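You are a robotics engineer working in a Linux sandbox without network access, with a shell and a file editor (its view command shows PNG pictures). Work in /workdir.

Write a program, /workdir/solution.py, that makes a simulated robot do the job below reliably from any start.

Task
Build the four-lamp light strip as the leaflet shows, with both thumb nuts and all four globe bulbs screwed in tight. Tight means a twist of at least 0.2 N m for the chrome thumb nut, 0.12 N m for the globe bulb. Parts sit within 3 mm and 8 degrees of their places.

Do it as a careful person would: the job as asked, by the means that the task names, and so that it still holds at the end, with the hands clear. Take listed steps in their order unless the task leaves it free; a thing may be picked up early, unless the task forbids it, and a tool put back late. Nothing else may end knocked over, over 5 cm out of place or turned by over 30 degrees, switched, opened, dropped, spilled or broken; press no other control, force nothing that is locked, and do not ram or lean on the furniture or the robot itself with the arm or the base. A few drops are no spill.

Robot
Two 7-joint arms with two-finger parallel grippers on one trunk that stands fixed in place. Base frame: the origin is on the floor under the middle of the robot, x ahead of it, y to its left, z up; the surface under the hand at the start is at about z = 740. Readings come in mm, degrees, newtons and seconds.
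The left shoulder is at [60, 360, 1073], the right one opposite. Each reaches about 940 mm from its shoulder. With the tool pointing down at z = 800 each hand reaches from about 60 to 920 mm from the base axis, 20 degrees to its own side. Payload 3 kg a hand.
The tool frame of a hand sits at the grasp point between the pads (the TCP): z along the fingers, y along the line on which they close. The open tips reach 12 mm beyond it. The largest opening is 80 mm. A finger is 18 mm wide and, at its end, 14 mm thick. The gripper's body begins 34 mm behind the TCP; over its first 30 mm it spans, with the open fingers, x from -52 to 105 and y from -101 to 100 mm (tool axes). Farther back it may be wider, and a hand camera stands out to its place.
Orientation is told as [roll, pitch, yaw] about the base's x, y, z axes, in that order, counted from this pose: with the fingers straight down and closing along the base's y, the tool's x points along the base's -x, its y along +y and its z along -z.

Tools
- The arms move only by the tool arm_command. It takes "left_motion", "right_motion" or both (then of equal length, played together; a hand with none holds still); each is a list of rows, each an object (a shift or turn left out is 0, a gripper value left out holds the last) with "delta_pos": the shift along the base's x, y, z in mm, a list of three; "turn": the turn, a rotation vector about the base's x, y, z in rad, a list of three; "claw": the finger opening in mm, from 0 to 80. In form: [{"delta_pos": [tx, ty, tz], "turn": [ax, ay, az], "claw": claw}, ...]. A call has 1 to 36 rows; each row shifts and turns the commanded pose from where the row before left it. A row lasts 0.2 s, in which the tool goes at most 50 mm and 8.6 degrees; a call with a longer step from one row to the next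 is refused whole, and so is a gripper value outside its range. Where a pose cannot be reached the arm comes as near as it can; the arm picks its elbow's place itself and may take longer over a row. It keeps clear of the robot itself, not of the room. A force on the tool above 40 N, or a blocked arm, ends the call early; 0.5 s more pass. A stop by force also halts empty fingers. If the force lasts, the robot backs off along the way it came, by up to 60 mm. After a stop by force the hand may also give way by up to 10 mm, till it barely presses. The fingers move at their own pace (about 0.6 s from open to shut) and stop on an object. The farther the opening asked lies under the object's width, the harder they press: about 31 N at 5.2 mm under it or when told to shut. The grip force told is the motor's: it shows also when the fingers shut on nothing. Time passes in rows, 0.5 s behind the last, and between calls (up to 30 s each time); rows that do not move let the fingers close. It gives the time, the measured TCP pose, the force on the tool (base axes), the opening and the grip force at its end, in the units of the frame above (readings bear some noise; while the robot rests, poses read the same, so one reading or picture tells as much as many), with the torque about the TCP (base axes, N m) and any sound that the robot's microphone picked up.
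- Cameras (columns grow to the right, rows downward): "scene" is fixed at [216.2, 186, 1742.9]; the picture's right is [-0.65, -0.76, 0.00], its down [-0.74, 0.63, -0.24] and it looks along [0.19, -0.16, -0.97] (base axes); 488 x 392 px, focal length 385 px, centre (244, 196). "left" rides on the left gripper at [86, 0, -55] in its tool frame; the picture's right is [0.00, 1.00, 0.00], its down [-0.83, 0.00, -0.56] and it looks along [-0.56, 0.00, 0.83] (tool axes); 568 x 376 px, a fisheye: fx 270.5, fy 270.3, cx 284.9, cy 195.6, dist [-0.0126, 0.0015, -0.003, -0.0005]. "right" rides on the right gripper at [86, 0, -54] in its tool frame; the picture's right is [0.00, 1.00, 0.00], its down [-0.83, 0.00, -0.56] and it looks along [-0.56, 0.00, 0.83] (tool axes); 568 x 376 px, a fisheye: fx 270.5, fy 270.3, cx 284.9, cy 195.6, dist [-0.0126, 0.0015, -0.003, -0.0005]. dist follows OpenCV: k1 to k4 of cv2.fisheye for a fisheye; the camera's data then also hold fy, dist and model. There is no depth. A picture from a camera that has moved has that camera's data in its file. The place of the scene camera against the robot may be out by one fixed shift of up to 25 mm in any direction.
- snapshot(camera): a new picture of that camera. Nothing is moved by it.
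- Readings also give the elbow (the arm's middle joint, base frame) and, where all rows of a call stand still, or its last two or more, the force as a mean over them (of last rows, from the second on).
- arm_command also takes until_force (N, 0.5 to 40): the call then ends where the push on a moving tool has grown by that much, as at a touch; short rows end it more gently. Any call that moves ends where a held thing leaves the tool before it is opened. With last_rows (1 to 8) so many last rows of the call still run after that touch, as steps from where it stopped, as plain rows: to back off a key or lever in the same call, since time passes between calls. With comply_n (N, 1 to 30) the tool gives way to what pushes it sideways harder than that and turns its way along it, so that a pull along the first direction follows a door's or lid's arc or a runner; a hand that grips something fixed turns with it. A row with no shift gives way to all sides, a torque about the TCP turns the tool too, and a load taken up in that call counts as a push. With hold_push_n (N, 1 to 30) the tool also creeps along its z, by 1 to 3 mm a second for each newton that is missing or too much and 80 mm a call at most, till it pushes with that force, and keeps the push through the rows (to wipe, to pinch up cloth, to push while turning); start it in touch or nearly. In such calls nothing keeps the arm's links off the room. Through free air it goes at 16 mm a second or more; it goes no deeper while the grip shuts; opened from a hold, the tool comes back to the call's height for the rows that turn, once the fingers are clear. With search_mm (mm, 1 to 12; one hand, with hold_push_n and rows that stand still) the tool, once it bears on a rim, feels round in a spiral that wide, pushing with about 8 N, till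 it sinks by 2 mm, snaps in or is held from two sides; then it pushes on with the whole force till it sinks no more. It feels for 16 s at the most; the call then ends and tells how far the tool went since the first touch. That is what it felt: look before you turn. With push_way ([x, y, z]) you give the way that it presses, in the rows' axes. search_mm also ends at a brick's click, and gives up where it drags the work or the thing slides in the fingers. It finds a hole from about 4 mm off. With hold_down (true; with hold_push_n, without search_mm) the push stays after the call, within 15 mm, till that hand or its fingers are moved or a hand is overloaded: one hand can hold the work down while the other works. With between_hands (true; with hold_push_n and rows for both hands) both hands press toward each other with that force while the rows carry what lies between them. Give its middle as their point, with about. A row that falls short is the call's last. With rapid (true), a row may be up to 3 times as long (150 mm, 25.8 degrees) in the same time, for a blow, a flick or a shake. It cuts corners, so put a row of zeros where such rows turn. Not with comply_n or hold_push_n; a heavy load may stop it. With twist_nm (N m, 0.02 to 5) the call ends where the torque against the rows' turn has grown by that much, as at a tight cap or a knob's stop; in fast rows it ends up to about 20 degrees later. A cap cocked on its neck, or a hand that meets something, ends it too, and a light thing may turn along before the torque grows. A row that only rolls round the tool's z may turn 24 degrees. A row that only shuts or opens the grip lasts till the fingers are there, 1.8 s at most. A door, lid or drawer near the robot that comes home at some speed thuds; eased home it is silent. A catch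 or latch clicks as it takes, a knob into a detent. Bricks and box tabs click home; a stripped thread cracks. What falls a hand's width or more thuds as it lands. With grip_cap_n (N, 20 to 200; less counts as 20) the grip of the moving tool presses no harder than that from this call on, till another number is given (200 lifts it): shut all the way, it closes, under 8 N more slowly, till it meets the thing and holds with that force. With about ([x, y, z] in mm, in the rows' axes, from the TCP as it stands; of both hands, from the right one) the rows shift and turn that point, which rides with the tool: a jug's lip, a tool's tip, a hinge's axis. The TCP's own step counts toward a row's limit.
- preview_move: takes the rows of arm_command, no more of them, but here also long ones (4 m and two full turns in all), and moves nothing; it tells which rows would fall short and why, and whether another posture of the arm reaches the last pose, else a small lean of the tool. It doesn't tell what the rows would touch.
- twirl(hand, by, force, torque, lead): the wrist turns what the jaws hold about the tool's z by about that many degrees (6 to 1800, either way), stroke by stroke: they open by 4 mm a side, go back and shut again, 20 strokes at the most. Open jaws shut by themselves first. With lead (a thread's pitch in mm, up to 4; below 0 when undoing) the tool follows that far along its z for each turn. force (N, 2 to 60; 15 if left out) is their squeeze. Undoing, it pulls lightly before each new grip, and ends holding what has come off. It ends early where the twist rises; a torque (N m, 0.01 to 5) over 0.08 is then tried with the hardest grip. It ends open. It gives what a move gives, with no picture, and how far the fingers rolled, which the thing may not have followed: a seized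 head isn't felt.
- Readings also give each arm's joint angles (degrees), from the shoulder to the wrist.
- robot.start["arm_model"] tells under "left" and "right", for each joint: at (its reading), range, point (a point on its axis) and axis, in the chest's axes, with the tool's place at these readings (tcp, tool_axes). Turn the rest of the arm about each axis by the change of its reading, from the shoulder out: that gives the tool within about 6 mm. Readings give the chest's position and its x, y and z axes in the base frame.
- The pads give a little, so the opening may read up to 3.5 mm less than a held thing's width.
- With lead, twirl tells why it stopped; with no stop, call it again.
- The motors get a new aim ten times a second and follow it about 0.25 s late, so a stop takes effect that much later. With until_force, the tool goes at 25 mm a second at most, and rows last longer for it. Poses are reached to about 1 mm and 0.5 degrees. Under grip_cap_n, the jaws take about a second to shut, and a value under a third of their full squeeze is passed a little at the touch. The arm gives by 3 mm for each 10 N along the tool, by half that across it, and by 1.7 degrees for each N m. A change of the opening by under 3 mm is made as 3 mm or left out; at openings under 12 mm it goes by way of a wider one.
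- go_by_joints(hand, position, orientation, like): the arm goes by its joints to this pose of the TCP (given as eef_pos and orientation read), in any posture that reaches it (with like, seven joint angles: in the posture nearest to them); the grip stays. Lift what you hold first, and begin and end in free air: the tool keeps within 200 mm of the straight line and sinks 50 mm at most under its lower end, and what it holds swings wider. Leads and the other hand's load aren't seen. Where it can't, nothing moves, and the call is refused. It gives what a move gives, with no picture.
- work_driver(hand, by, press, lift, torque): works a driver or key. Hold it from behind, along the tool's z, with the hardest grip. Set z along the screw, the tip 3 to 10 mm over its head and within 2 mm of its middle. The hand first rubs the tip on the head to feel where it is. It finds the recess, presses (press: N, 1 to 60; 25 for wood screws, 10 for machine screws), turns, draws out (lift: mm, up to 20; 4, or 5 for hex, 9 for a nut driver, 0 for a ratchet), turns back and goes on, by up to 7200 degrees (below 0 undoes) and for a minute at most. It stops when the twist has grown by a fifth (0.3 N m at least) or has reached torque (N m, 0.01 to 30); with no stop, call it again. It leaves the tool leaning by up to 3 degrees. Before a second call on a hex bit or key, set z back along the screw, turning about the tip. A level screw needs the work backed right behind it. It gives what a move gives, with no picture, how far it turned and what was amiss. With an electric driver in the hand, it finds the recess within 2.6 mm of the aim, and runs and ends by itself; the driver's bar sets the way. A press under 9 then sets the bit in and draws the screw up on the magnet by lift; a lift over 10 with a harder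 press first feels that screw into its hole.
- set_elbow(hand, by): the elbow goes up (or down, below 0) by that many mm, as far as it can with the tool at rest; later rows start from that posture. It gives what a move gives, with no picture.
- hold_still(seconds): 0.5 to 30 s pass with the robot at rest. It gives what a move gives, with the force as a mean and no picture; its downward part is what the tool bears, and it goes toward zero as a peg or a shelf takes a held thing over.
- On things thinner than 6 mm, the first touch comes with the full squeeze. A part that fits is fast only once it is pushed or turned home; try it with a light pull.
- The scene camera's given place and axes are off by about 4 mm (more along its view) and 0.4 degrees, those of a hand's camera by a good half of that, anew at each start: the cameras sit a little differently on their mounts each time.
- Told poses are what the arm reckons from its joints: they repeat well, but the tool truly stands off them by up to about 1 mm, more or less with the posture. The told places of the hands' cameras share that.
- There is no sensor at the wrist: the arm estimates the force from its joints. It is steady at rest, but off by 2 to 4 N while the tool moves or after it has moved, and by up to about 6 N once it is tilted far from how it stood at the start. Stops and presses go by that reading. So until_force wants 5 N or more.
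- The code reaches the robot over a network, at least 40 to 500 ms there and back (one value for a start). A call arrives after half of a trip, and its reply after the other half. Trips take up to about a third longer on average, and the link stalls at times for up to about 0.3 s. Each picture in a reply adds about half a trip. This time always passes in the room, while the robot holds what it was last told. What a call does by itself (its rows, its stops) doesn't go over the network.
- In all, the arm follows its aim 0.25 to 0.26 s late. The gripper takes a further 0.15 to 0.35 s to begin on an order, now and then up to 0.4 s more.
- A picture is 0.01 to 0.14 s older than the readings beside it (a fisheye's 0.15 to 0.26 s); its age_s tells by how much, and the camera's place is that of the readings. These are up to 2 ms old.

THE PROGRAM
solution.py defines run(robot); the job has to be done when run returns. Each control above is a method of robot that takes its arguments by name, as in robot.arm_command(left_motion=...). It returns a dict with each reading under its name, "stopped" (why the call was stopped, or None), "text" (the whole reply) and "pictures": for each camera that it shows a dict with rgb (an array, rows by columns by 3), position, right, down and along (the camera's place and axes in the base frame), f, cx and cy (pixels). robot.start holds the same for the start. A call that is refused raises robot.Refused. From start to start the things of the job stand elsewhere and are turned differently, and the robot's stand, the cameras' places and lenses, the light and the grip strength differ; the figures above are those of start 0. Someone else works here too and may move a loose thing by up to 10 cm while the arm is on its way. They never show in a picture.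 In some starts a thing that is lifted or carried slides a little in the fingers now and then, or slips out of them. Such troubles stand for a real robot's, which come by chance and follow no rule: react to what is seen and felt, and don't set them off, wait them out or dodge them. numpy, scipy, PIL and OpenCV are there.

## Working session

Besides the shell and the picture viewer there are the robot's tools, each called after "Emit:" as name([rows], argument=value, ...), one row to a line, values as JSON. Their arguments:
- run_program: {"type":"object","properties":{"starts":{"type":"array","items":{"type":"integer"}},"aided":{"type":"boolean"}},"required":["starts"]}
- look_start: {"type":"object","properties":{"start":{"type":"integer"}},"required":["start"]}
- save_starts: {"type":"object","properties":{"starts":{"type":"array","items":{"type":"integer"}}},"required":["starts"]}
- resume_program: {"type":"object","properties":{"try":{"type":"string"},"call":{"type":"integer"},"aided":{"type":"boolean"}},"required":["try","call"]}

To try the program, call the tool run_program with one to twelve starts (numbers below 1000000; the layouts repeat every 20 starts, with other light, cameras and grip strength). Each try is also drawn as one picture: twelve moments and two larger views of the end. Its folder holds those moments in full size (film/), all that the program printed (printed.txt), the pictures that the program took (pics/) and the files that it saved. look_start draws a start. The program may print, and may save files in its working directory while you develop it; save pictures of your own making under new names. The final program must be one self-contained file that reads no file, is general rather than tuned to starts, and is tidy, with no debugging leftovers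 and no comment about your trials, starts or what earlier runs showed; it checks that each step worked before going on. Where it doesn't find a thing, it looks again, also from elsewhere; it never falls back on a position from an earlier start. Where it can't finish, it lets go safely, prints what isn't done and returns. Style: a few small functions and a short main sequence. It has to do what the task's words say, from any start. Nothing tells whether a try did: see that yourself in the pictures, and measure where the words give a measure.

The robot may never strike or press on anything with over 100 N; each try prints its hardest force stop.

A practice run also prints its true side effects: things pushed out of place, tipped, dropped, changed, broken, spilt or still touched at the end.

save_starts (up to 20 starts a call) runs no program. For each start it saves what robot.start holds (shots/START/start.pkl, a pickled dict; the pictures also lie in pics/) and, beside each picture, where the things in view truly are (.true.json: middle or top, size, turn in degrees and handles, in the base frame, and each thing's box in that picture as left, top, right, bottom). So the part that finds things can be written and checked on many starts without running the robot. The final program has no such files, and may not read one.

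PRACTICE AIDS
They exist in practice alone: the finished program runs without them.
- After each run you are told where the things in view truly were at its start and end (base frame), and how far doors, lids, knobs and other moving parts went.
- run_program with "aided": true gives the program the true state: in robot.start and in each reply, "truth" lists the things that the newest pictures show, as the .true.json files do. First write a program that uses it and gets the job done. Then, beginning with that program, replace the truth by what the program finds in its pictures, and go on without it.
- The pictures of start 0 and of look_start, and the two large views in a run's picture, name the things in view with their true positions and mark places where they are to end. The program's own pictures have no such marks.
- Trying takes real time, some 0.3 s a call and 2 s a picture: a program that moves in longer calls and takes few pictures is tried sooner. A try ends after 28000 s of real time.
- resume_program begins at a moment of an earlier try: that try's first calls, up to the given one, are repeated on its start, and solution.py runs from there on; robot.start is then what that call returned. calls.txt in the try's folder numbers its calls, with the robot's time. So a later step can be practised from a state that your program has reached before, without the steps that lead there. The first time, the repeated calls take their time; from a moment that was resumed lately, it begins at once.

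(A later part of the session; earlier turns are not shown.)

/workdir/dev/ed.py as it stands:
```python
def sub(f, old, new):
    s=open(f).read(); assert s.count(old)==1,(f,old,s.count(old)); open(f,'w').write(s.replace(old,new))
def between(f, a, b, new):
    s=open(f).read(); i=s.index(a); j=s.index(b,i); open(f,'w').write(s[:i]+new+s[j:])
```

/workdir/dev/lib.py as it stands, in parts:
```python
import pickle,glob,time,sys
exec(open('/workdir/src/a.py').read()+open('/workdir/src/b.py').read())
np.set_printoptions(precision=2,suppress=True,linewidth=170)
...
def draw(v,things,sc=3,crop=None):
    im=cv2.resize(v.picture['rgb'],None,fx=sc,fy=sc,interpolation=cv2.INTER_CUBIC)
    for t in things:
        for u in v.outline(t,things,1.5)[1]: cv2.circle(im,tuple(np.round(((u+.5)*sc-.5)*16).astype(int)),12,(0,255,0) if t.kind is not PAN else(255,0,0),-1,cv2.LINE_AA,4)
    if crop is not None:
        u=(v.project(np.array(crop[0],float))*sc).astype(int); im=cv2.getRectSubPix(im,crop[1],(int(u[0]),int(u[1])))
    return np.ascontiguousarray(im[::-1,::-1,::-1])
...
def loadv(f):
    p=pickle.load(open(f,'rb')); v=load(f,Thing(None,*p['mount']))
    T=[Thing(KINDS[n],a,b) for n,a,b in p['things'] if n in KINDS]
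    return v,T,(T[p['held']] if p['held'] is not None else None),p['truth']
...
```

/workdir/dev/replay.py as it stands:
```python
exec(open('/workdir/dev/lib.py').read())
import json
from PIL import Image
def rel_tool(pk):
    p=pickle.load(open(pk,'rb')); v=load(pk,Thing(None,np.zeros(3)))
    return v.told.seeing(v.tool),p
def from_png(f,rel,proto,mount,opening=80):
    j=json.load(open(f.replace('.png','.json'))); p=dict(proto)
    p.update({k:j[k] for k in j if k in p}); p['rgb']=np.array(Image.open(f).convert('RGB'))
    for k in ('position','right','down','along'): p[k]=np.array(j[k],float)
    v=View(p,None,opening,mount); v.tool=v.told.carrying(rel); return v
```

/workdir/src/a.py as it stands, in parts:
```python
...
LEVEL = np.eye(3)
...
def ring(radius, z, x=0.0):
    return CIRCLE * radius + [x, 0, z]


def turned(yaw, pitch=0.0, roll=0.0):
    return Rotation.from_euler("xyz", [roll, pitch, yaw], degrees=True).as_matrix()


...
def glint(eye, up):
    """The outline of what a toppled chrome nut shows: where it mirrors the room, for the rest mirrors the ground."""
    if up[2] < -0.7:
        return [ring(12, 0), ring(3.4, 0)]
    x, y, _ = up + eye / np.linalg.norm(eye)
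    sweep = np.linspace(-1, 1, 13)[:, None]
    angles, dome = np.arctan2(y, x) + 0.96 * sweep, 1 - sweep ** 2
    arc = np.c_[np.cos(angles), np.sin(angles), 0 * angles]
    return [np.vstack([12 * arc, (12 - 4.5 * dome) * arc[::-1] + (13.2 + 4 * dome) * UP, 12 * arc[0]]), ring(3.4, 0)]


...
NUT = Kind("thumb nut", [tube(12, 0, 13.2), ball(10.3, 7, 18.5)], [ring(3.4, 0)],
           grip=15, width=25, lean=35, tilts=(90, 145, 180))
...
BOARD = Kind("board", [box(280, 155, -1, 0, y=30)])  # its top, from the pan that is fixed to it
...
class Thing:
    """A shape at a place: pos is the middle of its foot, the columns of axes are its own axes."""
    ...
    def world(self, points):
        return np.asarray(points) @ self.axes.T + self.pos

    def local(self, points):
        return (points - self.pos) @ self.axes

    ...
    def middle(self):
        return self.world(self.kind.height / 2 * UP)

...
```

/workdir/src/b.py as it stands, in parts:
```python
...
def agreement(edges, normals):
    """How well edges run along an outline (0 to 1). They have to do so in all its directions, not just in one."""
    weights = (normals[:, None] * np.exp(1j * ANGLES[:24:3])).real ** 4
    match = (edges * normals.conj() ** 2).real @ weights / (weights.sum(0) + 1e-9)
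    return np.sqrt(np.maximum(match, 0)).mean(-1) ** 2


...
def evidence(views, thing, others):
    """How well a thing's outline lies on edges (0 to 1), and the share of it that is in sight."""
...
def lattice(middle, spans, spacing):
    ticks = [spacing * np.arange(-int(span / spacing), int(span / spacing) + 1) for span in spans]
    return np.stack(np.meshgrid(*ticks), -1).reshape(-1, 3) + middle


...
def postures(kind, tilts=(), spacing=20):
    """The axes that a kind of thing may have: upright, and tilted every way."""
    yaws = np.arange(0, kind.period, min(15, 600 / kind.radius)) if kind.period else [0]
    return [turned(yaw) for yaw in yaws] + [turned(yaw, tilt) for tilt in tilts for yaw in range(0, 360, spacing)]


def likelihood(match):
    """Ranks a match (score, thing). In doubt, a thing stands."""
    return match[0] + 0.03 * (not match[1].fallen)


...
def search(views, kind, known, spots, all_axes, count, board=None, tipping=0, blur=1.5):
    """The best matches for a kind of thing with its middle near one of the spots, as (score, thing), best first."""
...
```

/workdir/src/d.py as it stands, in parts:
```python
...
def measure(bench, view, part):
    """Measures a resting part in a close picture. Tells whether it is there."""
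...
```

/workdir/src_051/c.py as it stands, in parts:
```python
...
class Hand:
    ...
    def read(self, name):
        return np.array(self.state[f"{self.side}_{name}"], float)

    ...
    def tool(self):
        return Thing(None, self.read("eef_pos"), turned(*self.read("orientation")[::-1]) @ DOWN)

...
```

```bash
cd /workdir; grep -E "search|FOUND" runs/047_start3/log.txt | grep nut | tail -4 | cut -c1-330; echo; grep -E "search|FOUND" runs/051_start3/log.txt | grep nut | cut -c1-330; echo;  grep -E "search|FOUND|ASIDE|DROP|DONE" runs/051_start6/log.txt | grep nut | cut -c1-330; cat > dev/t49.py <<'EOF'
exec(open('/workdir/dev/lib.py').read())
rows=[]
for d,n0,c in (('047_start3',34,(337,-58,761)),('051_start3',73,(443,-24,764)),('051_start6',83,(476,140,788)),('051_start2',109,(391,499,749))):
    row=[]
    for n in range(n0,n0+3):
        v,T,_,_=loadv(f'runs/{d}/v{n:03d}.pkl')
        row.append(draw(v,[],4,(c,(400,300))))
    rows.append(np.hstack(row))
cv2.imwrite('/tmp/m.png',np.vstack(rows))
EOF
python3 dev/t49.py
```

```text
  15.1   search 1s [('0.64', 'thumb nut [396.53  14.04 751.61] yaw 0.31 tilt 0.0'), ('0.61', 'thumb nut [396.88  84.17 751.64] yaw 0.06 tilt 0.0')]
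 260.8   search 10s [('0.64', 'thumb nut [336.01 -57.99 763.93] yaw -59.77 tilt 179.8 mid [336.04 -57.98 754.79]')]
 260.8   search 1s [('0.61', 'thumb nut [336.13 -57.26 750.93] yaw -0.61 tilt 1.2')]
 260.8 FOUND AGAIN thumb nut [336.23 -57.42 751.28] yaw -0.61 tilt 0.0 TRUE [337.0, -58.0, 761.0] foot 752.0 yaw -89.0 tilt 0

  15.0   search 4s [('0.65', 'thumb nut [396.81  13.72 752.14] yaw -0.21 tilt 0.0'), ('0.64', 'thumb nut [396.99  84.3  751.65] yaw 1.14 tilt 0.0')]
 825.0   search 22s [('0.32', 'thumb nut [447.37 -27.28 762.83] yaw 56.27 tilt 90.0 mid [438.28 -26.29 762.83]'), ('0.20', 'thumb nut [618.53  60.59 796.83] yaw 167.23 tilt 89.9 mid [610.49  56.24 796.85]'), ('0.17', 'thumb nut [610.04  43.62 765.64] yaw 0.67 tilt 0.1')]
 825.0   search 7s [('0.30', 'thumb nut [447.26 -24.13 761.28] yaw 165.88 tilt 88.9 mid [438.13 -23.92 761.45]'), ('0.18', 'thumb nut [608.02  65.12 799.84] yaw 2.20 tilt 90.0 mid [609.51  56.1  799.84]')]
 855.5   search 31s [('0.41', 'thumb nut [431.92 -23.84 761.13] yaw 131.77 tilt 90.0 mid [441.05 -24.11 761.13]'), ('0.19', 'thumb nut [623.13 -14.04 746.06] yaw -152.17 tilt 90.0 mid [613.99 -13.92 746.07]'), ('0.19', 'thumb nut [623.49  23.06 746.  ] yaw 151.58 tilt 90.0 mid [614.36  23.46 746.  ]')]
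 855.5   search 4s [('0.38', 'thumb nut [432.14 -24.08 762.31] yaw -46.17 tilt 89.8 mid [441.27 -24.45 762.33]'), ('0.20', 'thumb nut [623.9   20.97 745.41] yaw 145.22 tilt 90.0 mid [614.78  21.52 745.41]')]
 855.5 FOUND AGAIN thumb nut [431.92 -23.84 761.13] yaw 131.77 tilt 90.0 mid [441.05 -24.11 761.13] TRUE [443.0, -24.0, 764.0] foot 747.0 yaw -92.0 tilt 90
 922.9   search 20s [('0.17', 'thumb nut [379.72 620.8  804.62] yaw 98.26 tilt 90.0 mid [370.61 621.54 804.62]'), ('0.15', 'thumb nut [266.73 540.76 804.43] yaw -89.20 tilt 90.0 mid [266.35 549.9  804.42]'), ('0.14', 'thumb nut [525.05 631.88 802.57] yaw -52.05 tilt 90.0 mid [520.49 623.96 802.58]')]
 922.9   search 3s [('0.18', 'thumb nut [527.47 632.46 801.74] yaw -114.69 tilt 89.8 mid [525.46 623.54 801.77]'), ('0.15', 'thumb nut [268.42 540.3  806.96] yaw 101.97 tilt 89.8 mid [269.07 549.42 807.  ]')]
 957.0   search 42s [('0.28', 'thumb nut [237.03 538.98 757.64] yaw 110.09 tilt 90.1 mid [237.02 529.84 757.63]'), ('0.22', 'thumb nut [230.61 537.17 804.04] yaw 179.68 tilt 90.1 mid [239.74 536.66 804.03]'), ('0.18', 'thumb nut [463.72 650.01 764.97] yaw 55.75 tilt 90.0 mid [454.58 650.   764.96]')]
 957.0   search 4s [('0.29', 'thumb nut [242.13 531.6  813.48] yaw -133.39 tilt 90.2 mid [243.64 540.61 813.45]'), ('0.27', 'thumb nut [236.84 532.34 759.3 ] yaw -128.46 tilt 89.9 mid [238.51 523.35 759.32]')]
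1002.2   search 122s [('0.21', 'thumb nut [243.17 578.7  796.84] yaw -169.73 tilt 90.0 mid [243.29 569.56 796.84]'), ('0.20', 'thumb nut [242.93 641.95 798.32] yaw -86.68 tilt 89.9 mid [243.1  632.81 798.33]'), ('0.20', 'thumb nut [304.92 169.73 774.11] yaw 177.19 tilt 89.5 mid [295.79 170.02 774.18]')]
1002.2   search 4s [('0.22', 'thumb nut [242.67 578.16 797.26] yaw 162.87 tilt 90.0 mid [243.84 569.1  797.25]'), ('0.20', 'thumb nut [305.68 180.85 777.78] yaw -179.23 tilt 89.0 mid [296.55 181.08 777.94]')]

  17.4   search 5s [('0.56', 'thumb nut [391.94  16.12 753.45] yaw 0.35 tilt 0.0'), ('0.54', 'thumb nut [393.14  86.17 753.47] yaw 0.02 tilt 0.0')]
 542.2   search 23s [('0.49', 'thumb nut [388.92  10.11 750.07] yaw -0.43 tilt 0.3'), ('0.23', 'thumb nut [517.44 -65.78 759.3 ] yaw 160.64 tilt 90.0 mid [509.48 -61.28 759.3 ]'), ('0.17', 'thumb nut [492.94 -88.69 759.11] yaw 177.22 tilt 89.9 mid [484.86 -84.41 759.12]')]
 542.2   search 7s [('0.49', 'thumb nut [388.87  10.   750.33] yaw -0.21 tilt 0.6'), ('0.26', 'thumb nut [490.53 -93.44 758.56] yaw -112.64 tilt 90.1 mid [495.36 -85.68 758.54]')]
 542.2 FOUND AGAIN thumb nut [388.94  10.07 751.34] yaw -0.21 tilt 0.0 TRUE [389.0, 10.0, 761.0] foot 752.0 yaw -92.0 tilt 0
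 824.4 DROPPED thumb nut across 0.87 [472.11 -46.57 825.8 ]
 834.8   search 22s [('0.48', 'thumb nut [471.6  -46.65 778.33] yaw -0.46 tilt 0.4'), ('0.18', 'thumb nut [468.57 -51.26 803.92] yaw -137.44 tilt 89.7 mid [463.9  -59.12 803.96]'), ('0.15', 'thumb nut [610.19 -46.53 762.33] yaw 178.44 tilt 89.8 mid [601.05 -46.34 762.36]')]
 834.8   search 5s [('0.47', 'thumb nut [471.53 -46.55 778.25] yaw -1.20 tilt 0.5'), ('0.20', 'thumb nut [617.33 -52.18 752.67] yaw 176.55 tilt 89.3 mid [608.19 -51.99 752.78]')]
 834.8 FOUND AGAIN thumb nut [471.54 -46.64 778.33] yaw -0.46 tilt 0.0 TRUE [471.0, -47.0, 788.0] foot 779.0 yaw -73.0 tilt 0
 876.5 DONE thumb nut -105.0 real 127s
 899.1 DROPPED thumb nut across 0.85 [471.81 144.88 823.1 ]
 909.6   search 14s [('0.39', 'thumb nut [475.19 137.64 771.04] yaw 0.43 tilt 0.1'), ('0.23', 'thumb nut [604.59 158.32 770.57] yaw 6.58 tilt 90.2 mid [595.45 158.63 770.55]'), ('0.21', 'thumb nut [604.41 140.97 770.52] yaw -1.57 tilt 90.1 mid [595.27 141.23 770.49]')]
 909.6   search 3s [('0.40', 'thumb nut [475.5  137.75 772.17] yaw 0.19 tilt 0.1'), ('0.23', 'thumb nut [607.05 138.05 767.36] yaw 2.68 tilt 90.3 mid [597.92 138.54 767.32]')]
 909.6 FOUND AGAIN thumb nut [475.48 137.74 772.17] yaw 0.19 tilt 0.0 TRUE [476.0, 140.0, 788.0] foot 779.0 yaw -71.0 tilt 0
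 951.7   search 12s [('0.37', 'thumb nut [476.85 139.62 775.79] yaw 0.09 tilt 0.1'), ('0.22', 'thumb nut [614.6  130.   759.36] yaw 2.70 tilt 90.3 mid [605.46 130.21 759.32]'), ('0.20', 'thumb nut [607.86 142.67 767.71] yaw 1.99 tilt 90.1 mid [598.73 142.87 767.69]')]
 951.7   search 3s [('0.41', 'thumb nut [476.54 139.68 777.25] yaw 0.44 tilt 0.6'), ('0.23', 'thumb nut [620.56 123.73 751.56] yaw -12.16 tilt 90.3 mid [611.43 123.46 751.5 ]')]
 951.7 FOUND AGAIN thumb nut [476.46 139.73 777.25] yaw 0.44 tilt 0.0 TRUE [476.0, 140.0, 788.0] foot 779.0 yaw -71.0 tilt 0
1037.0 DONE thumb nut 105.0 real 294s
```

View /tmp/m.png

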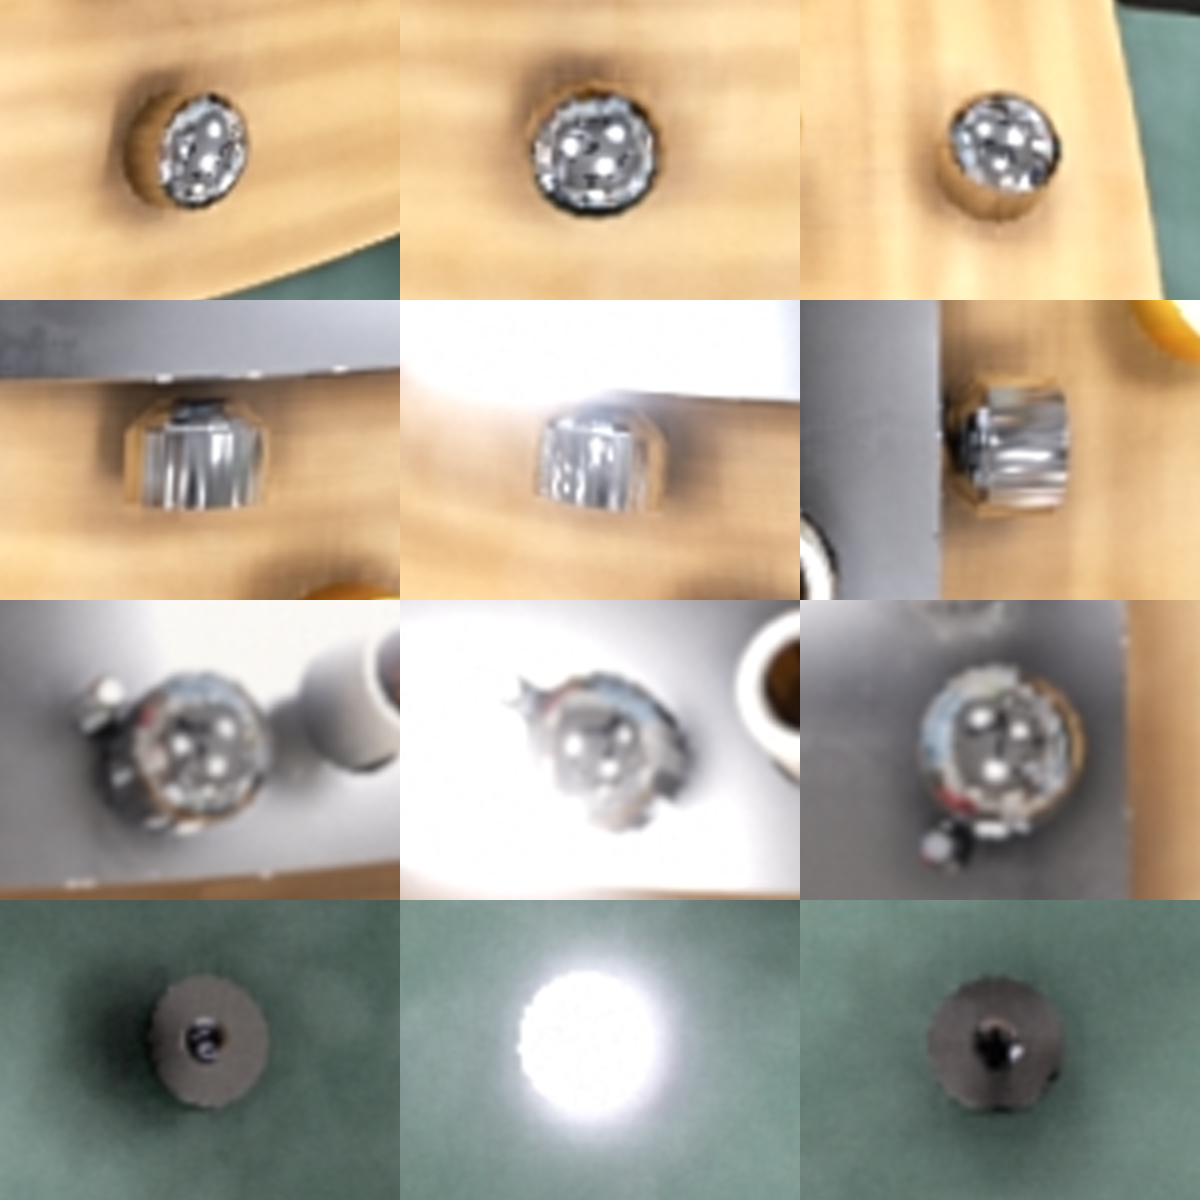

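```bash
cd /workdir; cat > dev/var_margin.py <<'EOF'
_sa=search_anyhow
def search_anyhow(views,kind,known,spots,board):
    s,m=_sa(views,kind,known,spots,board)
    sp=lattice(m.middle,[9,9,12],3); out=[]
    for name,axes in (('up',[LEVEL]),('side',postures(kind,(90,))[1:]),('lean',postures(kind,(145,))[1:]),('down',postures(kind,(180,))[1:4])):
        r=search(views,kind,known,sp,axes,1,board,3)
        if r:
            sc,t=r[0]; low=board.local(t.world(kind.skin))[:,2].min(); out.append('%s %.2f z%5.1f'%(name,sc,low))
    print('%.2f tilt %3.0f |'%(s,m.tilt),' | '.join(out),end=' ')
    print('TRUE',globals()['ttilt'],globals()['name'],flush=True)
    return s,m
EOF
for i in 0 1; do SEL=/tmp/sel_nut timeout 560 python3 dev/reg.py dev/var_margin.py /tmp/x$i $i 2 > /tmp/mg$i & done; wait; cat /tmp/mg0 /tmp/mg1 | awk '{print $(NF-1), $0}' | sort -n | cut -d' ' -f2-
```

```text
0.33 tilt   1 | up 0.38 z -1.3 | side 0.32 z -4.6 | lean 0.35 z -5.9 | down 0.32 z -4.8 TRUE 0.0 043_start6/100
0.34 tilt   0 | up 0.37 z -1.2 | side 0.34 z -3.0 | lean 0.35 z -5.3 | down 0.32 z -5.7 TRUE 0.0 043_start6/105
0.39 tilt   0 | up 0.38 z -0.9 | side 0.30 z -5.4 | lean 0.35 z -5.5 | down 0.32 z -4.6 TRUE 0.0 043_start6/110
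0.47 tilt   0 | up 0.47 z -1.4 | side 0.45 z -2.1 | lean 0.43 z -4.9 | down 0.47 z -4.7 TRUE 0.0 043_start6/119
0.49 tilt   1 | up 0.48 z -1.1 | side 0.39 z -3.9 | lean 0.38 z -5.8 | down 0.41 z -5.3 TRUE 0.0 043_start6/133
0.49 tilt   1 | up 0.49 z-13.5 | side 0.41 z-16.1 | lean 0.47 z-17.5 | down 0.02 z-13.5 TRUE 0.0 043_start6/124
0.54 tilt   0 | up 0.53 z-12.1 | side 0.44 z-17.3 | lean 0.46 z-15.9 | down 0.01 z-17.8 TRUE 0.0 051_start2/122
0.54 tilt   1 | up 0.55 z-11.2 | side 0.44 z-15.8 | lean 0.47 z-15.9 | down 0.43 z-18.0 TRUE 0.0 043_start5/135
0.55 tilt   1 | up 0.54 z -1.3 | side 0.41 z -5.0 | lean 0.41 z -3.0 | down 0.44 z -5.0 TRUE 0.0 043_start5/143
0.55 tilt   1 | up 0.55 z -0.9 | side 0.40 z -5.0 | lean 0.43 z -3.8 | down 0.44 z -4.7 TRUE 0.0 045_start4/52
0.56 tilt   0 | up 0.56 z-13.9 | side 0.49 z-16.5 | lean 0.50 z-16.7 | down 0.01 z-15.2 TRUE 0.0 051_start2/93
0.57 tilt   0 | up 0.57 z -1.4 | side 0.41 z -3.1 | lean 0.43 z -5.5 | down 0.52 z -5.2 TRUE 0.0 045_start4/44
0.58 tilt   1 | up 0.57 z-10.8 | side 0.44 z-16.7 | lean 0.50 z-16.8 | down 0.50 z-16.7 TRUE 0.0 045_start9/82
0.61 tilt   0 | up 0.61 z -1.0 | side 0.42 z -4.2 | lean 0.45 z -5.4 | down 0.55 z -5.2 TRUE 0.0 045_start9/48
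0.62 tilt   1 | up 0.62 z -1.7 | side 0.40 z -2.0 | lean 0.45 z -2.8 | down 0.51 z -5.6 TRUE 0.0 044_start1/101
0.64 tilt   0 | up 0.63 z -1.5 | side 0.42 z -4.3 | lean 0.47 z -5.3 | down 0.50 z -5.3 TRUE 0.0 039_start1/122
0.64 tilt 180 | up 0.61 z -0.6 | side 0.47 z -4.2 | lean 0.45 z -4.6 | down 0.61 z -5.1 TRUE 0.0 047_start3/34
0.66 tilt   1 | up 0.66 z -1.6 | side 0.49 z -4.3 | lean 0.41 z -4.5 | down 0.60 z -5.6 TRUE 0.0 044_start1/93
0.41 tilt  90 | up 0.22 z  4.1 | side 0.40 z -0.4 | lean 0.25 z -1.4 | down 0.21 z -0.7 TRUE 90.0 043_start5/112
0.46 tilt  90 | up 0.35 z  1.5 | side 0.45 z  1.6 | lean 0.37 z -3.2 | down 0.00 z -6.3 TRUE 90.0 051_start2/83
0.52 tilt  90 | up 0.29 z -8.0 | side 0.56 z-13.3 | lean 0.29 z-10.8 | down 0.29 z-17.4 TRUE 90.0 043_start5/130
0.52 tilt  90 | up 0.32 z -8.1 | side 0.52 z-13.0 | lean 0.35 z -8.4 | down 0.28 z-13.7 TRUE 90.0 051_start2/88
0.55 tilt  90 | up 0.32 z  4.3 | side 0.56 z  0.9 | lean 0.36 z -1.6 | down 0.29 z -2.1 TRUE 90.0 042_start8/26
0.57 tilt  91 | up 0.29 z-11.0 | side 0.56 z-13.0 | lean 0.33 z-10.7 | down 0.31 z-12.7 TRUE 90.0 043_start5/120
0.58 tilt  90 | up 0.23 z-10.7 | side 0.58 z-12.9 | lean 0.34 z-17.7 | down 0.33 z-17.0 TRUE 90.0 039_start1/111
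0.62 tilt  90 | up 0.05 z -0.2 | side 0.63 z-12.9 | lean 0.31 z-15.7 | down 0.30 z-17.8 TRUE 90.0 051_start2/117
0.63 tilt  90 | up 0.26 z -6.8 | side 0.63 z-12.6 | lean 0.32 z-17.5 | down 0.32 z-17.2 TRUE 90.0 045_start9/67
0.63 tilt  90 | up 0.33 z -8.3 | side 0.63 z-12.8 | lean 0.29 z-17.7 | down 0.31 z-17.2 TRUE 90.0 045_start9/77
0.64 tilt  90 | up 0.26 z -9.1 | side 0.64 z-12.7 | lean 0.30 z-16.7 | down 0.28 z-14.4 TRUE 90.0 045_start9/72
0.49 tilt 145 | up 0.30 z 27.0 | side 0.24 z 35.0 | lean 0.50 z 27.1 | down 0.34 z 21.5 TRUE 141.0 051_start2/101
0.10 tilt  90 | up 0.09 z 39.8 | side 0.16 z 14.0 | lean 0.10 z 20.5 | down 0.06 z 27.2 TRUE 148 051_start1/80
0.50 tilt 146 | up 0.27 z 12.8 | side 0.28 z  4.3 | lean 0.51 z  1.5 | down 0.43 z  1.6 TRUE 148 051_start1/96
0.52 tilt 147 | up 0.26 z  6.4 | side 0.28 z  5.1 | lean 0.51 z  2.0 | down 0.36 z  1.7 TRUE 148 051_start1/88
0.53 tilt 147 | up 0.28 z  9.0 | side 0.31 z  8.3 | lean 0.54 z  2.3 | down 0.37 z  1.6 TRUE 148 051_start1/106
0.53 tilt 148 | up 0.22 z  9.4 | side 0.29 z  7.5 | lean 0.53 z  1.9 | down 0.40 z  1.3 TRUE 148 051_start1/92
0.54 tilt 146 | up 0.38 z 11.0 | side 0.26 z -5.3 | lean 0.54 z  0.2 | down 0.40 z -1.1 TRUE 148 051_start1/76
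0.55 tilt 147 | up 0.24 z  5.0 | side 0.28 z  4.8 | lean 0.54 z  1.9 | down 0.39 z  2.3 TRUE 148 051_start1/101
0.56 tilt 146 | up 0.43 z  9.3 | side 0.32 z  7.2 | lean 0.55 z  1.4 | down 0.52 z  2.0 TRUE 148 051_start1/84
0.29 tilt 180 | up 0.24 z -2.3 | side 0.15 z -4.1 | lean 0.26 z -5.4 | down 0.28 z -9.3 TRUE 180.0 051_start2/109
0.50 tilt 180 | up 0.39 z -3.8 | side 0.23 z-14.6 | lean 0.36 z-13.5 | down 0.47 z-10.8 TRUE 180.0 043_start5/125
0.62 tilt 180 | up 0.47 z  8.2 | side 0.26 z -1.1 | lean 0.47 z  6.5 | down 0.61 z  1.4 TRUE 180.0 039_start1/106
0.62 tilt 180 | up 0.48 z  8.2 | side 0.27 z  1.3 | lean 0.51 z  2.5 | down 0.62 z  0.7 TRUE 180.0 039_start1/102
0.66 tilt 179 | up 0.52 z  8.1 | side 0.32 z  6.1 | lean 0.52 z  6.0 | down 0.65 z  1.5 TRUE 180.0 042_start9/26
0.69 tilt 179 | up 0.49 z  8.1 | side 0.31 z  6.7 | lean 0.54 z  6.2 | down 0.67 z  1.1 TRUE 180.0 045_start9/57
```

```bash
cd /workdir; python3 - <<'EOF'
exec(open('dev/ed.py').read())
between('src/b.py','def likelihood','def sunk','''def likelihood(match):
    """Ranks a match (score, thing). In doubt a thing stands, and chrome leaves more doubt."""
    score, thing = match
    return score + (0.07 if thing.kind is NUT else 0.03) * (not thing.fallen)


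''')
EOF
cat > dev/var_show.py <<'EOF'
_sa=search_anyhow; _s=search
def search(*a,**k):
    r=_s(*a,**k); print([('%.2f'%s,t.middle.round(),round(t.tilt)) for s,t in r]); return r
def search_anyhow(views,kind,known,spots,board):
    s,m=_sa(views,kind,known,spots,board)
    cv2.imwrite('/tmp/m.png',np.vstack([np.hstack([draw(v,[m],1) for v in views]),np.hstack([draw(v,[m],3,(m.middle,(568,376))) for v in views])]))
    return s,m
EOF
echo 051_start3/73 > /tmp/s1; SEL=/tmp/s1 python3 dev/reg.py dev/var_show.py /tmp/x0 0 1
```

```text
[('0.32', array([438., -26., 763.]), 90), ('0.17', array([610.,  44., 775.]), 0), ('0.20', array([610.,  56., 797.]), 90)]
[('0.32', array([621.,  50., 766.]), 142), ('0.30', array([438., -24., 761.]), 89)]
```

View /tmp/m.png

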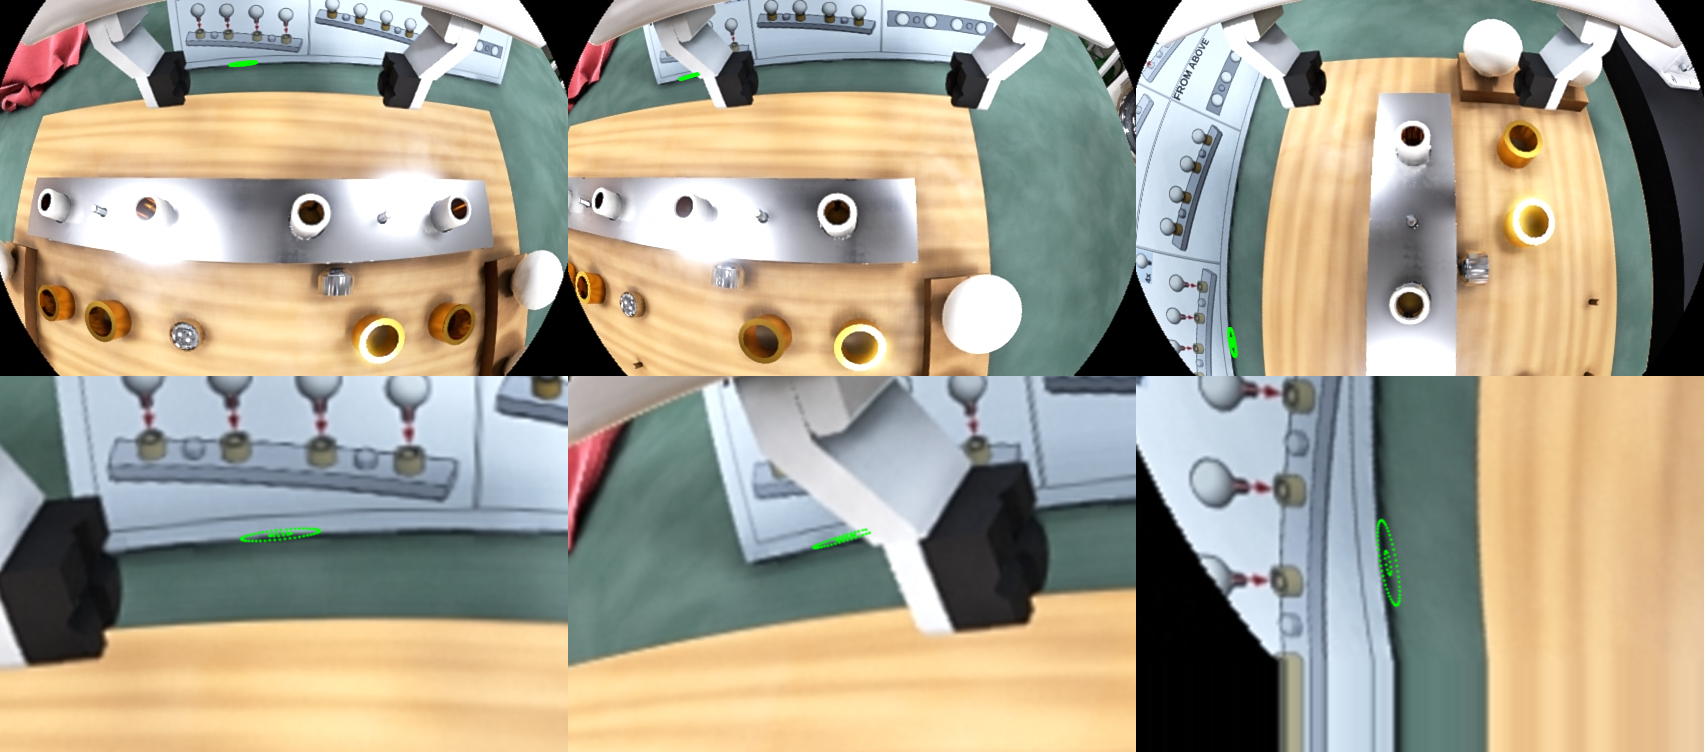

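```bash
cd /workdir; python3 - <<'EOF'
exec(open('dev/ed.py').read())
sub('src/b.py','/ (weights.sum(0) + 1e-9)','/ np.maximum(weights.sum(0), 0.08 * (len(normals) + 1))')
EOF
SEL=/tmp/s1 python3 dev/reg.py dev/var_show.py /tmp/x0 0 1; cat dev/ab.py; cat > dev/t50.py <<'EOF'
exec(open('/workdir/dev/replay.py').read())
exec(open('/workdir/src/c.py').read()+open('/workdir/src/d.py').read())
import re
class B:
    def others(s,*t): return [o for o in s.things if o not in t]
row=[]
for d,n0,c in [('051_start1',n,(441,-27,763)) for n in (84,88,92,96,101)]+[('051_start2',101,(484,127,790))]:
    L=[loadv(f'runs/{d}/v{n:03d}.pkl') for n in range(n0,n0+3)]; T=L[-1][1]
    T2=loadv(f'runs/{d}/v{n0+3:03d}.pkl')[1]
    i=min((i for i,t in enumerate(T2) if t.kind is NUT),key=lambda i:np.linalg.norm(T2[i].middle-c)); part=T[i]
    known=[t for t in T if t is not part]; board=Thing(BOARD,T[0].pos,turned(T[0].yaw+180*(T[0].axes[1,0]<0)))
    s,m=search_anyhow([l[0] for l in L],NUT,known,lattice(np.array(c,float),[20,20,12],4),board)
    for n in (n0+3,n0+4):
        v,T,_,_=loadv(f'runs/{d}/v{n:03d}.pkl')
        if abs(v.tool.axes[2,2])<0.99: continue
        b=B(); b.things=T; T[i]=Thing(NUT,m.pos,m.axes); e0=evidence([v],T[i],b.others(T[i]))[0]
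        ok=measure(b,v,T[i]); print(d,n,v.tool.pos,'%.2f'%s,m.middle,round(m.tilt),m.axes[:,2],'e0 %.2f'%e0,ok,T[i].middle,'%.2f'%evidence([v],T[i],b.others(T[i]))[0])
        row.append(draw(v,[T[i]],3,(T[i].middle,(300,300))))
cv2.imwrite('/tmp/m.png',np.hstack(row))
EOF
python3 dev/t50.py
```

```text
[('0.32', array([438., -26., 763.]), 90), ('0.17', array([610.,  44., 775.]), 0), ('0.20', array([610.,  56., 797.]), 90)]
[('0.32', array([621.,  50., 766.]), 142), ('0.30', array([438., -24., 761.]), 89)]
# old against new: surveys and in-hand measurements on recorded views
import sys,os,pickle,glob,time,types,numpy as np
os.environ['OMP_NUM_THREADS']='1'
def mod(d):
    m=types.ModuleType('m'); exec(''.join(open(f'{d}/{x}.py').read() for x in 'abcd'),m.__dict__); m.cv2.setNumThreads(1)
    m.KINDS={k.name:k for k in m.__dict__.values() if isinstance(k,m.Kind)}; return m
np.set_printoptions(precision=2,suppress=True,linewidth=170)
M=[mod('src_046'),mod('src')]
def loadv(m,f):
    p=pickle.load(open(f,'rb')); st=p['state']
    v=m.View(p,m.Thing(None,st['left_eef_pos'],m.turned(*st['left_orientation'][::-1])@m.DOWN),st['left_opening'],m.Thing(None,*p['mount']))
    T=[m.Thing(m.KINDS[n],a,b) for n,a,b in p['things']]
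    return v,T,(T[p['held']] if p['held'] is not None else None),st
if sys.argv[1]=='survey':
  for d in sorted(glob.glob('runs/046_start*'))+sorted(glob.glob('runs/047_start*'))+sorted(glob.glob('runs/045_start*')):
    out=[]
    for m in M:
        views=[loadv(m,d+'/v%03d.pkl'%i)[0] for i in range(3)]; found=[]; sc=[]; t0=time.time()
        for kind,count in m.KIT.items():
            spots=m.lattice([500,0,752+kind.height/2],[280,450,0],2.5+kind.radius/80)
            ms=m.search(views[1:2] if kind.radius>100 else views,kind,found,spots,m.postures(kind),count)
            found+=[t for s,t in ms if s>m.SURE]; sc.append(min(s for s,t in ms))
        out.append(found); print(d,len(found),np.array(sc),'%.0fs'%(time.time()-t0),flush=True)
    print('   max diff %.1f'%max(min(np.linalg.norm(a.pos-b.pos) for b in out[1] if b.kind.name==a.kind.name) for a in out[0]),flush=True)
else:
  rng=np.random.default_rng(0); import collections; E=collections.defaultdict(list)
  for f in sorted(glob.glob('runs/046_start*/v*.pkl')):
    p=pickle.load(open(f,'rb'))
    if p['held'] is None: continue
    slide=rng.uniform(0,8); res=[]
    for m in M:
        r=[]
        for bumped,s in ((False,0),(False,slide),(True,slide)):
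            v,T,held,st=loadv(m,f); b=m.Bench.__new__(m.Bench); b.things,b.held=T,held
            b.hand=types.SimpleNamespace(angles=np.array(st['left_orientation'][::-1])); b.grasp=v.tool.seeing(held); b.grasp.pos[2]-=s
            m.measure_grasp(b,v,bumped); r.append(b.grasp.pos)
        res.append(r)
    e=[np.linalg.norm(x-res[0][0]) for r in res for x in r]; E[held.kind.name].append(e)
    if max(e)>1.5: print(f,held.kind.name,'%.1f'%slide,np.array(e),flush=True)
  for k,e in E.items(): print(k,len(e),np.mean(e,0),(np.array(e)>1.5).sum(0))
051_start1 87 [440.8 -31.9 835.7] 0.55 [440.93 -27.55 762.15] 146 [-0.41  0.38 -0.83] e0 0.36 True [440.94 -27.71 762.15] 0.39
051_start1 91 [444.5 -30.4 836.2] 0.51 [440.97 -27.62 762.65] 147 [-0.4   0.36 -0.84] e0 0.50 True [441.19 -27.21 762.65] 0.61
051_start1 95 [445.8 -32.2 835.4] 0.54 [440.55 -28.24 762.36] 147 [-0.45  0.3  -0.84] e0 0.63 True [441.04 -28.04 762.36] 0.66
051_start1 99 [445.2 -31.6 835.2] 0.51 [440.48 -28.08 762.44] 147 [-0.45  0.31 -0.84] e0 0.63 True [440.83 -28.09 762.44] 0.64
051_start1 100 [444.4 -32.2 794.2] 0.51 [440.48 -28.08 762.44] 147 [-0.45  0.31 -0.84] e0 0.48 True [440.56 -28.   762.44] 0.52
051_start1 104 [441.5 -29.9 838.1] 0.54 [440.53 -28.14 762.54] 147 [-0.45  0.31 -0.84] e0 0.52 True [441.2  -28.13 762.54] 0.65
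051_start1 105 [441.1 -27.3 796.8] 0.54 [440.53 -28.14 762.54] 147 [-0.45  0.31 -0.84] e0 0.48 True [440.93 -27.83 762.54] 0.54
```

View /tmp/m.png

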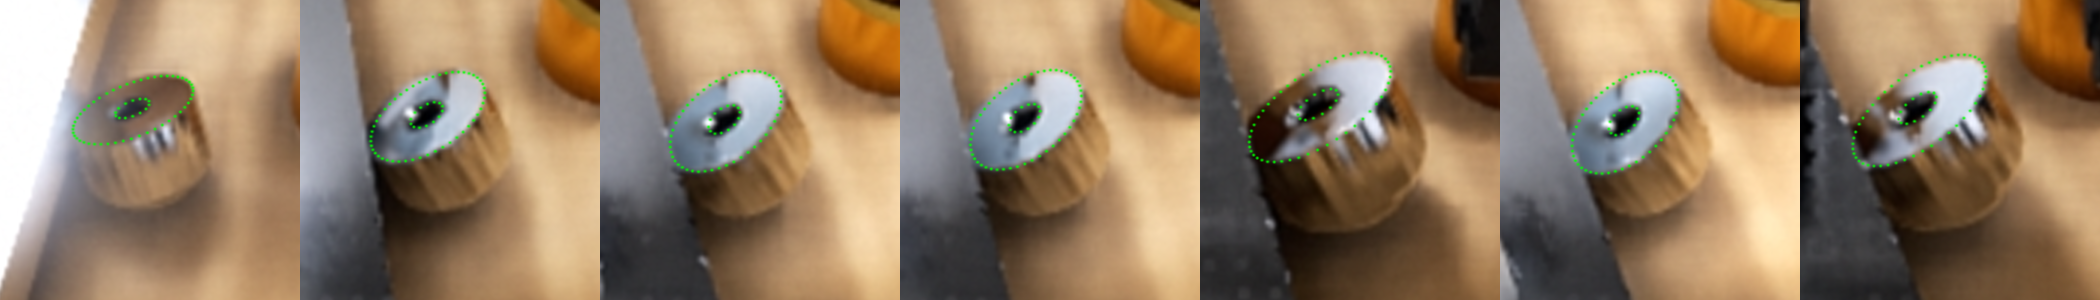

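```bash
cd /workdir; python3 - <<'EOF'
exec(open('dev/ed.py').read())
sub('src/b.py','/ np.maximum(weights.sum(0), 0.08 * (len(normals) + 1))','/ (weights.sum(0) + 1e-9)')
sub('src/a.py','''    if up[2] < -0.7:
        return [ring(12, 0), ring(3.4, 0)]
    x, y, _ = up + eye / np.linalg.norm(eye)
''','''    sight = eye / np.linalg.norm(eye)
    if up[2] < -0.7 and sight[2] < -0.3:
        return [ring(12, 0), ring(3.4, 0)]
    x, y, _ = up + sight
''')
EOF
SEL=/tmp/s1 python3 dev/reg.py dev/var_show.py /tmp/x0 0 1; python3 dev/t50.py; (cut -d' ' -f1 /tmp/reg_b; cat /tmp/sel_nut; echo; grep ^051 /tmp/all_names) | sort -u > /tmp/sel2; wc -l /tmp/sel2
(for i in 0 1; do SEL=/tmp/sel2 python3 dev/reg.py dev/var_none.py /tmp/n$i $i 2 & done; wait; cat /tmp/n0 /tmp/n1 | sort > /tmp/reg_c) > /tmp/reg.log 2>&1 &
sleep 1
```

```text
[('0.32', array([438., -26., 763.]), 90), ('0.17', array([610.,  44., 775.]), 0), ('0.20', array([610.,  56., 797.]), 90)]
[('0.30', array([438., -24., 761.]), 89), ('0.19', array([613.,  62., 799.]), 145)]
051_start1 87 [440.8 -31.9 835.7] 0.55 [440.93 -27.55 762.15] 146 [-0.41  0.38 -0.83] e0 0.36 True [440.94 -27.71 762.15] 0.39
051_start1 91 [444.5 -30.4 836.2] 0.51 [440.97 -27.62 762.65] 147 [-0.4   0.36 -0.84] e0 0.50 True [441.19 -27.21 762.65] 0.61
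051_start1 95 [445.8 -32.2 835.4] 0.54 [440.55 -28.24 762.36] 147 [-0.45  0.3  -0.84] e0 0.63 True [441.04 -28.04 762.36] 0.66
051_start1 99 [445.2 -31.6 835.2] 0.51 [440.48 -28.08 762.44] 147 [-0.45  0.31 -0.84] e0 0.63 True [440.83 -28.09 762.44] 0.64
051_start1 100 [444.4 -32.2 794.2] 0.51 [440.48 -28.08 762.44] 147 [-0.45  0.31 -0.84] e0 0.48 True [440.56 -28.   762.44] 0.52
051_start1 104 [441.5 -29.9 838.1] 0.54 [440.53 -28.14 762.54] 147 [-0.45  0.31 -0.84] e0 0.52 True [441.2  -28.13 762.54] 0.65
051_start1 105 [441.1 -27.3 796.8] 0.54 [440.53 -28.14 762.54] 147 [-0.45  0.31 -0.84] e0 0.48 True [440.93 -27.83 762.54] 0.54
199 /tmp/sel2
```

```bash
cd /workdir; head -5 runs/048_start116/calls.txt | cut -c1-200; for d in runs/04[68]_start* runs/052*; do echo $d calls $(wc -l < $d/calls.txt) pics $(ls $d/pics/*left.png 2>/dev/null | wc -l) $(tail -1 $d/calls.txt | cut -c1-60) "|" $(head -c 150 $d/printed.txt | tr '\n' ' '); done; grep -l "left the tool" runs/*/log.txt | wc -l; grep -H "left the tool" runs/0[2-4]*/log.txt | cut -c1-120 | head -40
```

```text
1 4.0 s arm_command
2 4.1 s preview_move
3 5.2 s arm_command
4 7.9 s arm_command
5 8.1 s snapshot
runs/046_start100 calls 405 pics 79 405 1256.0 s arm_command |
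runs/046_start101 calls 429 pics 86 429 1257.5 s arm_command | 86 FOUND AGAIN lampholder [356.2 -34.72 751.07] yaw 92.18 tilt 0.0 773 FOUND AGAIN sleeve [ 483.53 -107.21 778.05] yaw -1.09 tilt 0.0
runs/046_start102 calls 425 pics 83 425 1299.0 s arm_command |
runs/046_start103 calls 430 pics 82 430 1385.8 s arm_command |
runs/046_start104 calls 422 pics 83 422 1261.8 s arm_command | 270 FOUND AGAIN cover [484.83 49.57 757.61] yaw 89.99 tilt 0.0
runs/046_start105 calls 437 pics 86 437 1292.1 s arm_command | 140 reply [ 333. -119.9 830.7] 0.0 stopped in row 4 (left hand): the held thing left the tool; the commanded pose is now the measured one 151 FOUN
runs/046_start106 calls 438 pics 86 438 1253.8 s arm_command | 659 reply [396.8 -54.6 837.7] 21.0 stopped in row 7 (left hand): the held thing left the tool; the commanded pose is now the measured one 669 FOUND
runs/046_start107 calls 421 pics 84 421 1371.0 s arm_command | 534 FOUND AGAIN thumb nut [323.08 44.28 750.55] yaw 0.33 tilt 0.0
runs/046_start108 calls 410 pics 80 410 1376.7 s arm_command |
runs/046_start109 calls 428 pics 85 428 1387.9 s arm_command | 134 FOUND AGAIN lampholder [354.53 114.57 751.32] yaw 91.29 tilt 0.0
runs/048_start110 calls 464 pics 91 464 1295.4 s arm_command |
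runs/048_start111 calls 423 pics 84 423 1264.3 s arm_command |
runs/048_start112 calls 421 pics 82 421 1351.5 s arm_command |
runs/048_start113 calls 421 pics 83 421 1388.8 s arm_command |
runs/048_start114 calls 447 pics 90 447 1403.7 s arm_command |
runs/048_start115 calls 405 pics 79 405 1309.5 s arm_command |
runs/048_start116 calls 98 pics 25 98 253.1 s arm_command | Stopped: a lampholder is lost. Not fitted: lampholder, lampholder, lampholder, spacer, spacer, cover, thumb nut, thumb nut, sleeve, sleeve, sleeve, sl
runs/048_start117 calls 406 pics 79 406 1239.7 s arm_command |
runs/048_start118 calls 405 pics 79 405 1208.0 s arm_command |
runs/048_start119 calls 408 pics 79 408 1312.8 s arm_command |
runs/048_start120 calls 479 pics 95 479 1342.2 s arm_command |
runs/048_start121 calls 451 pics 88 451 1278.3 s arm_command |
runs/052_start122 calls 413 pics 79 413 1294.4 s arm_command |
16
runs/021_start4/log.txt: 511.3   reply [574.2  46.9 831.8] 44.3 stopped in row 7 (left hand): the held thing left the to
runs/022_start17/log.txt: 688.0   reply [397.1 -55.9 838.2] 0.0 stopped in row 7 (left hand): the held thing left the to
runs/025_start3/log.txt: 398.8   reply [318.3 -53.7 845.8] 0.0 stopped in row 9 (left hand): the held thing left the too
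runs/025_start3/log.txt: 477.5   reply [332.1 219.  827.5] 0.0 stopped in row 5 (left hand): the held thing left the too
runs/035_start23/log.txt:  94.2   reply [444.9 -16.8 830.2] 0.0 stopped in row 7 (left hand): the held thing left the to
runs/035_start35/log.txt: 846.5   reply [ 396.5 -123.1  830.7] 0.0 stopped in row 7 (left hand): the held thing left the
runs/035_start35/log.txt:1284.5   reply [335.1 293.9 851.9] 8.6 stopped in row 6 (left hand): the held thing left the to
runs/038_start35/log.txt: 166.6   reply [332.8 220.2 829.3] 0.0 stopped in row 4 (left hand): the held thing left the to
runs/038_start35/log.txt: 725.6   reply [396.  -55.  828.3] 0.0 stopped in row 7 (left hand): the held thing left the to
runs/038_start41/log.txt: 821.4   reply [397.8 222.8 839.3] 0.0 stopped in row 7 (left hand): the held thing left the to
runs/043_start5/log.txt:1932.5   reply [ 396.9 -122.7  808.1] 0.0 stopped in row 4 (left hand): the held thing left the 
runs/045_start4/log.txt: 268.9   reply [573.2  49.4 804.8] 48.0 stopped in row 5 (left hand): the held thing left the to
runs/046_start105/log.txt: 140.2   reply [ 333.  -119.9  830.7] 0.0 stopped in row 4 (left hand): the held thing left th
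runs/046_start106/log.txt: 659.2   reply [396.8 -54.6 837.7] 21.0 stopped in row 7 (left hand): the held thing left the 
runs/047_start16/log.txt:  85.6   reply [332.4 -55.7 830.7] 0.0 stopped in row 4 (left hand): the held thing left the to
runs/047_start3/log.txt:  84.9   reply [332.3 -54.3 830.8] 0.0 stopped in row 4 (left hand): the held thing left the too
```

```bash
sleep 570; wc -l /tmp/n0 /tmp/n1; cat /tmp/reg.log
```

```text
  42 /tmp/n0
  45 /tmp/n1
  87 total
```

```bash
sleep 575; wc -l /tmp/n0 /tmp/n1
```

```text
  63 /tmp/n0
  66 /tmp/n1
 129 total
```

```bash
sleep 575; wc -l /tmp/n0 /tmp/n1
```

```text
   78 /tmp/n0
   84 /tmp/n1
  162 total
```

```bash
for i in $(seq 57); do pgrep -f dev/reg.py >/dev/null || break; sleep 10; done; wc -l /tmp/n0 /tmp/n1
```

```text
   98 /tmp/n0
   99 /tmp/n1
  197 total
```

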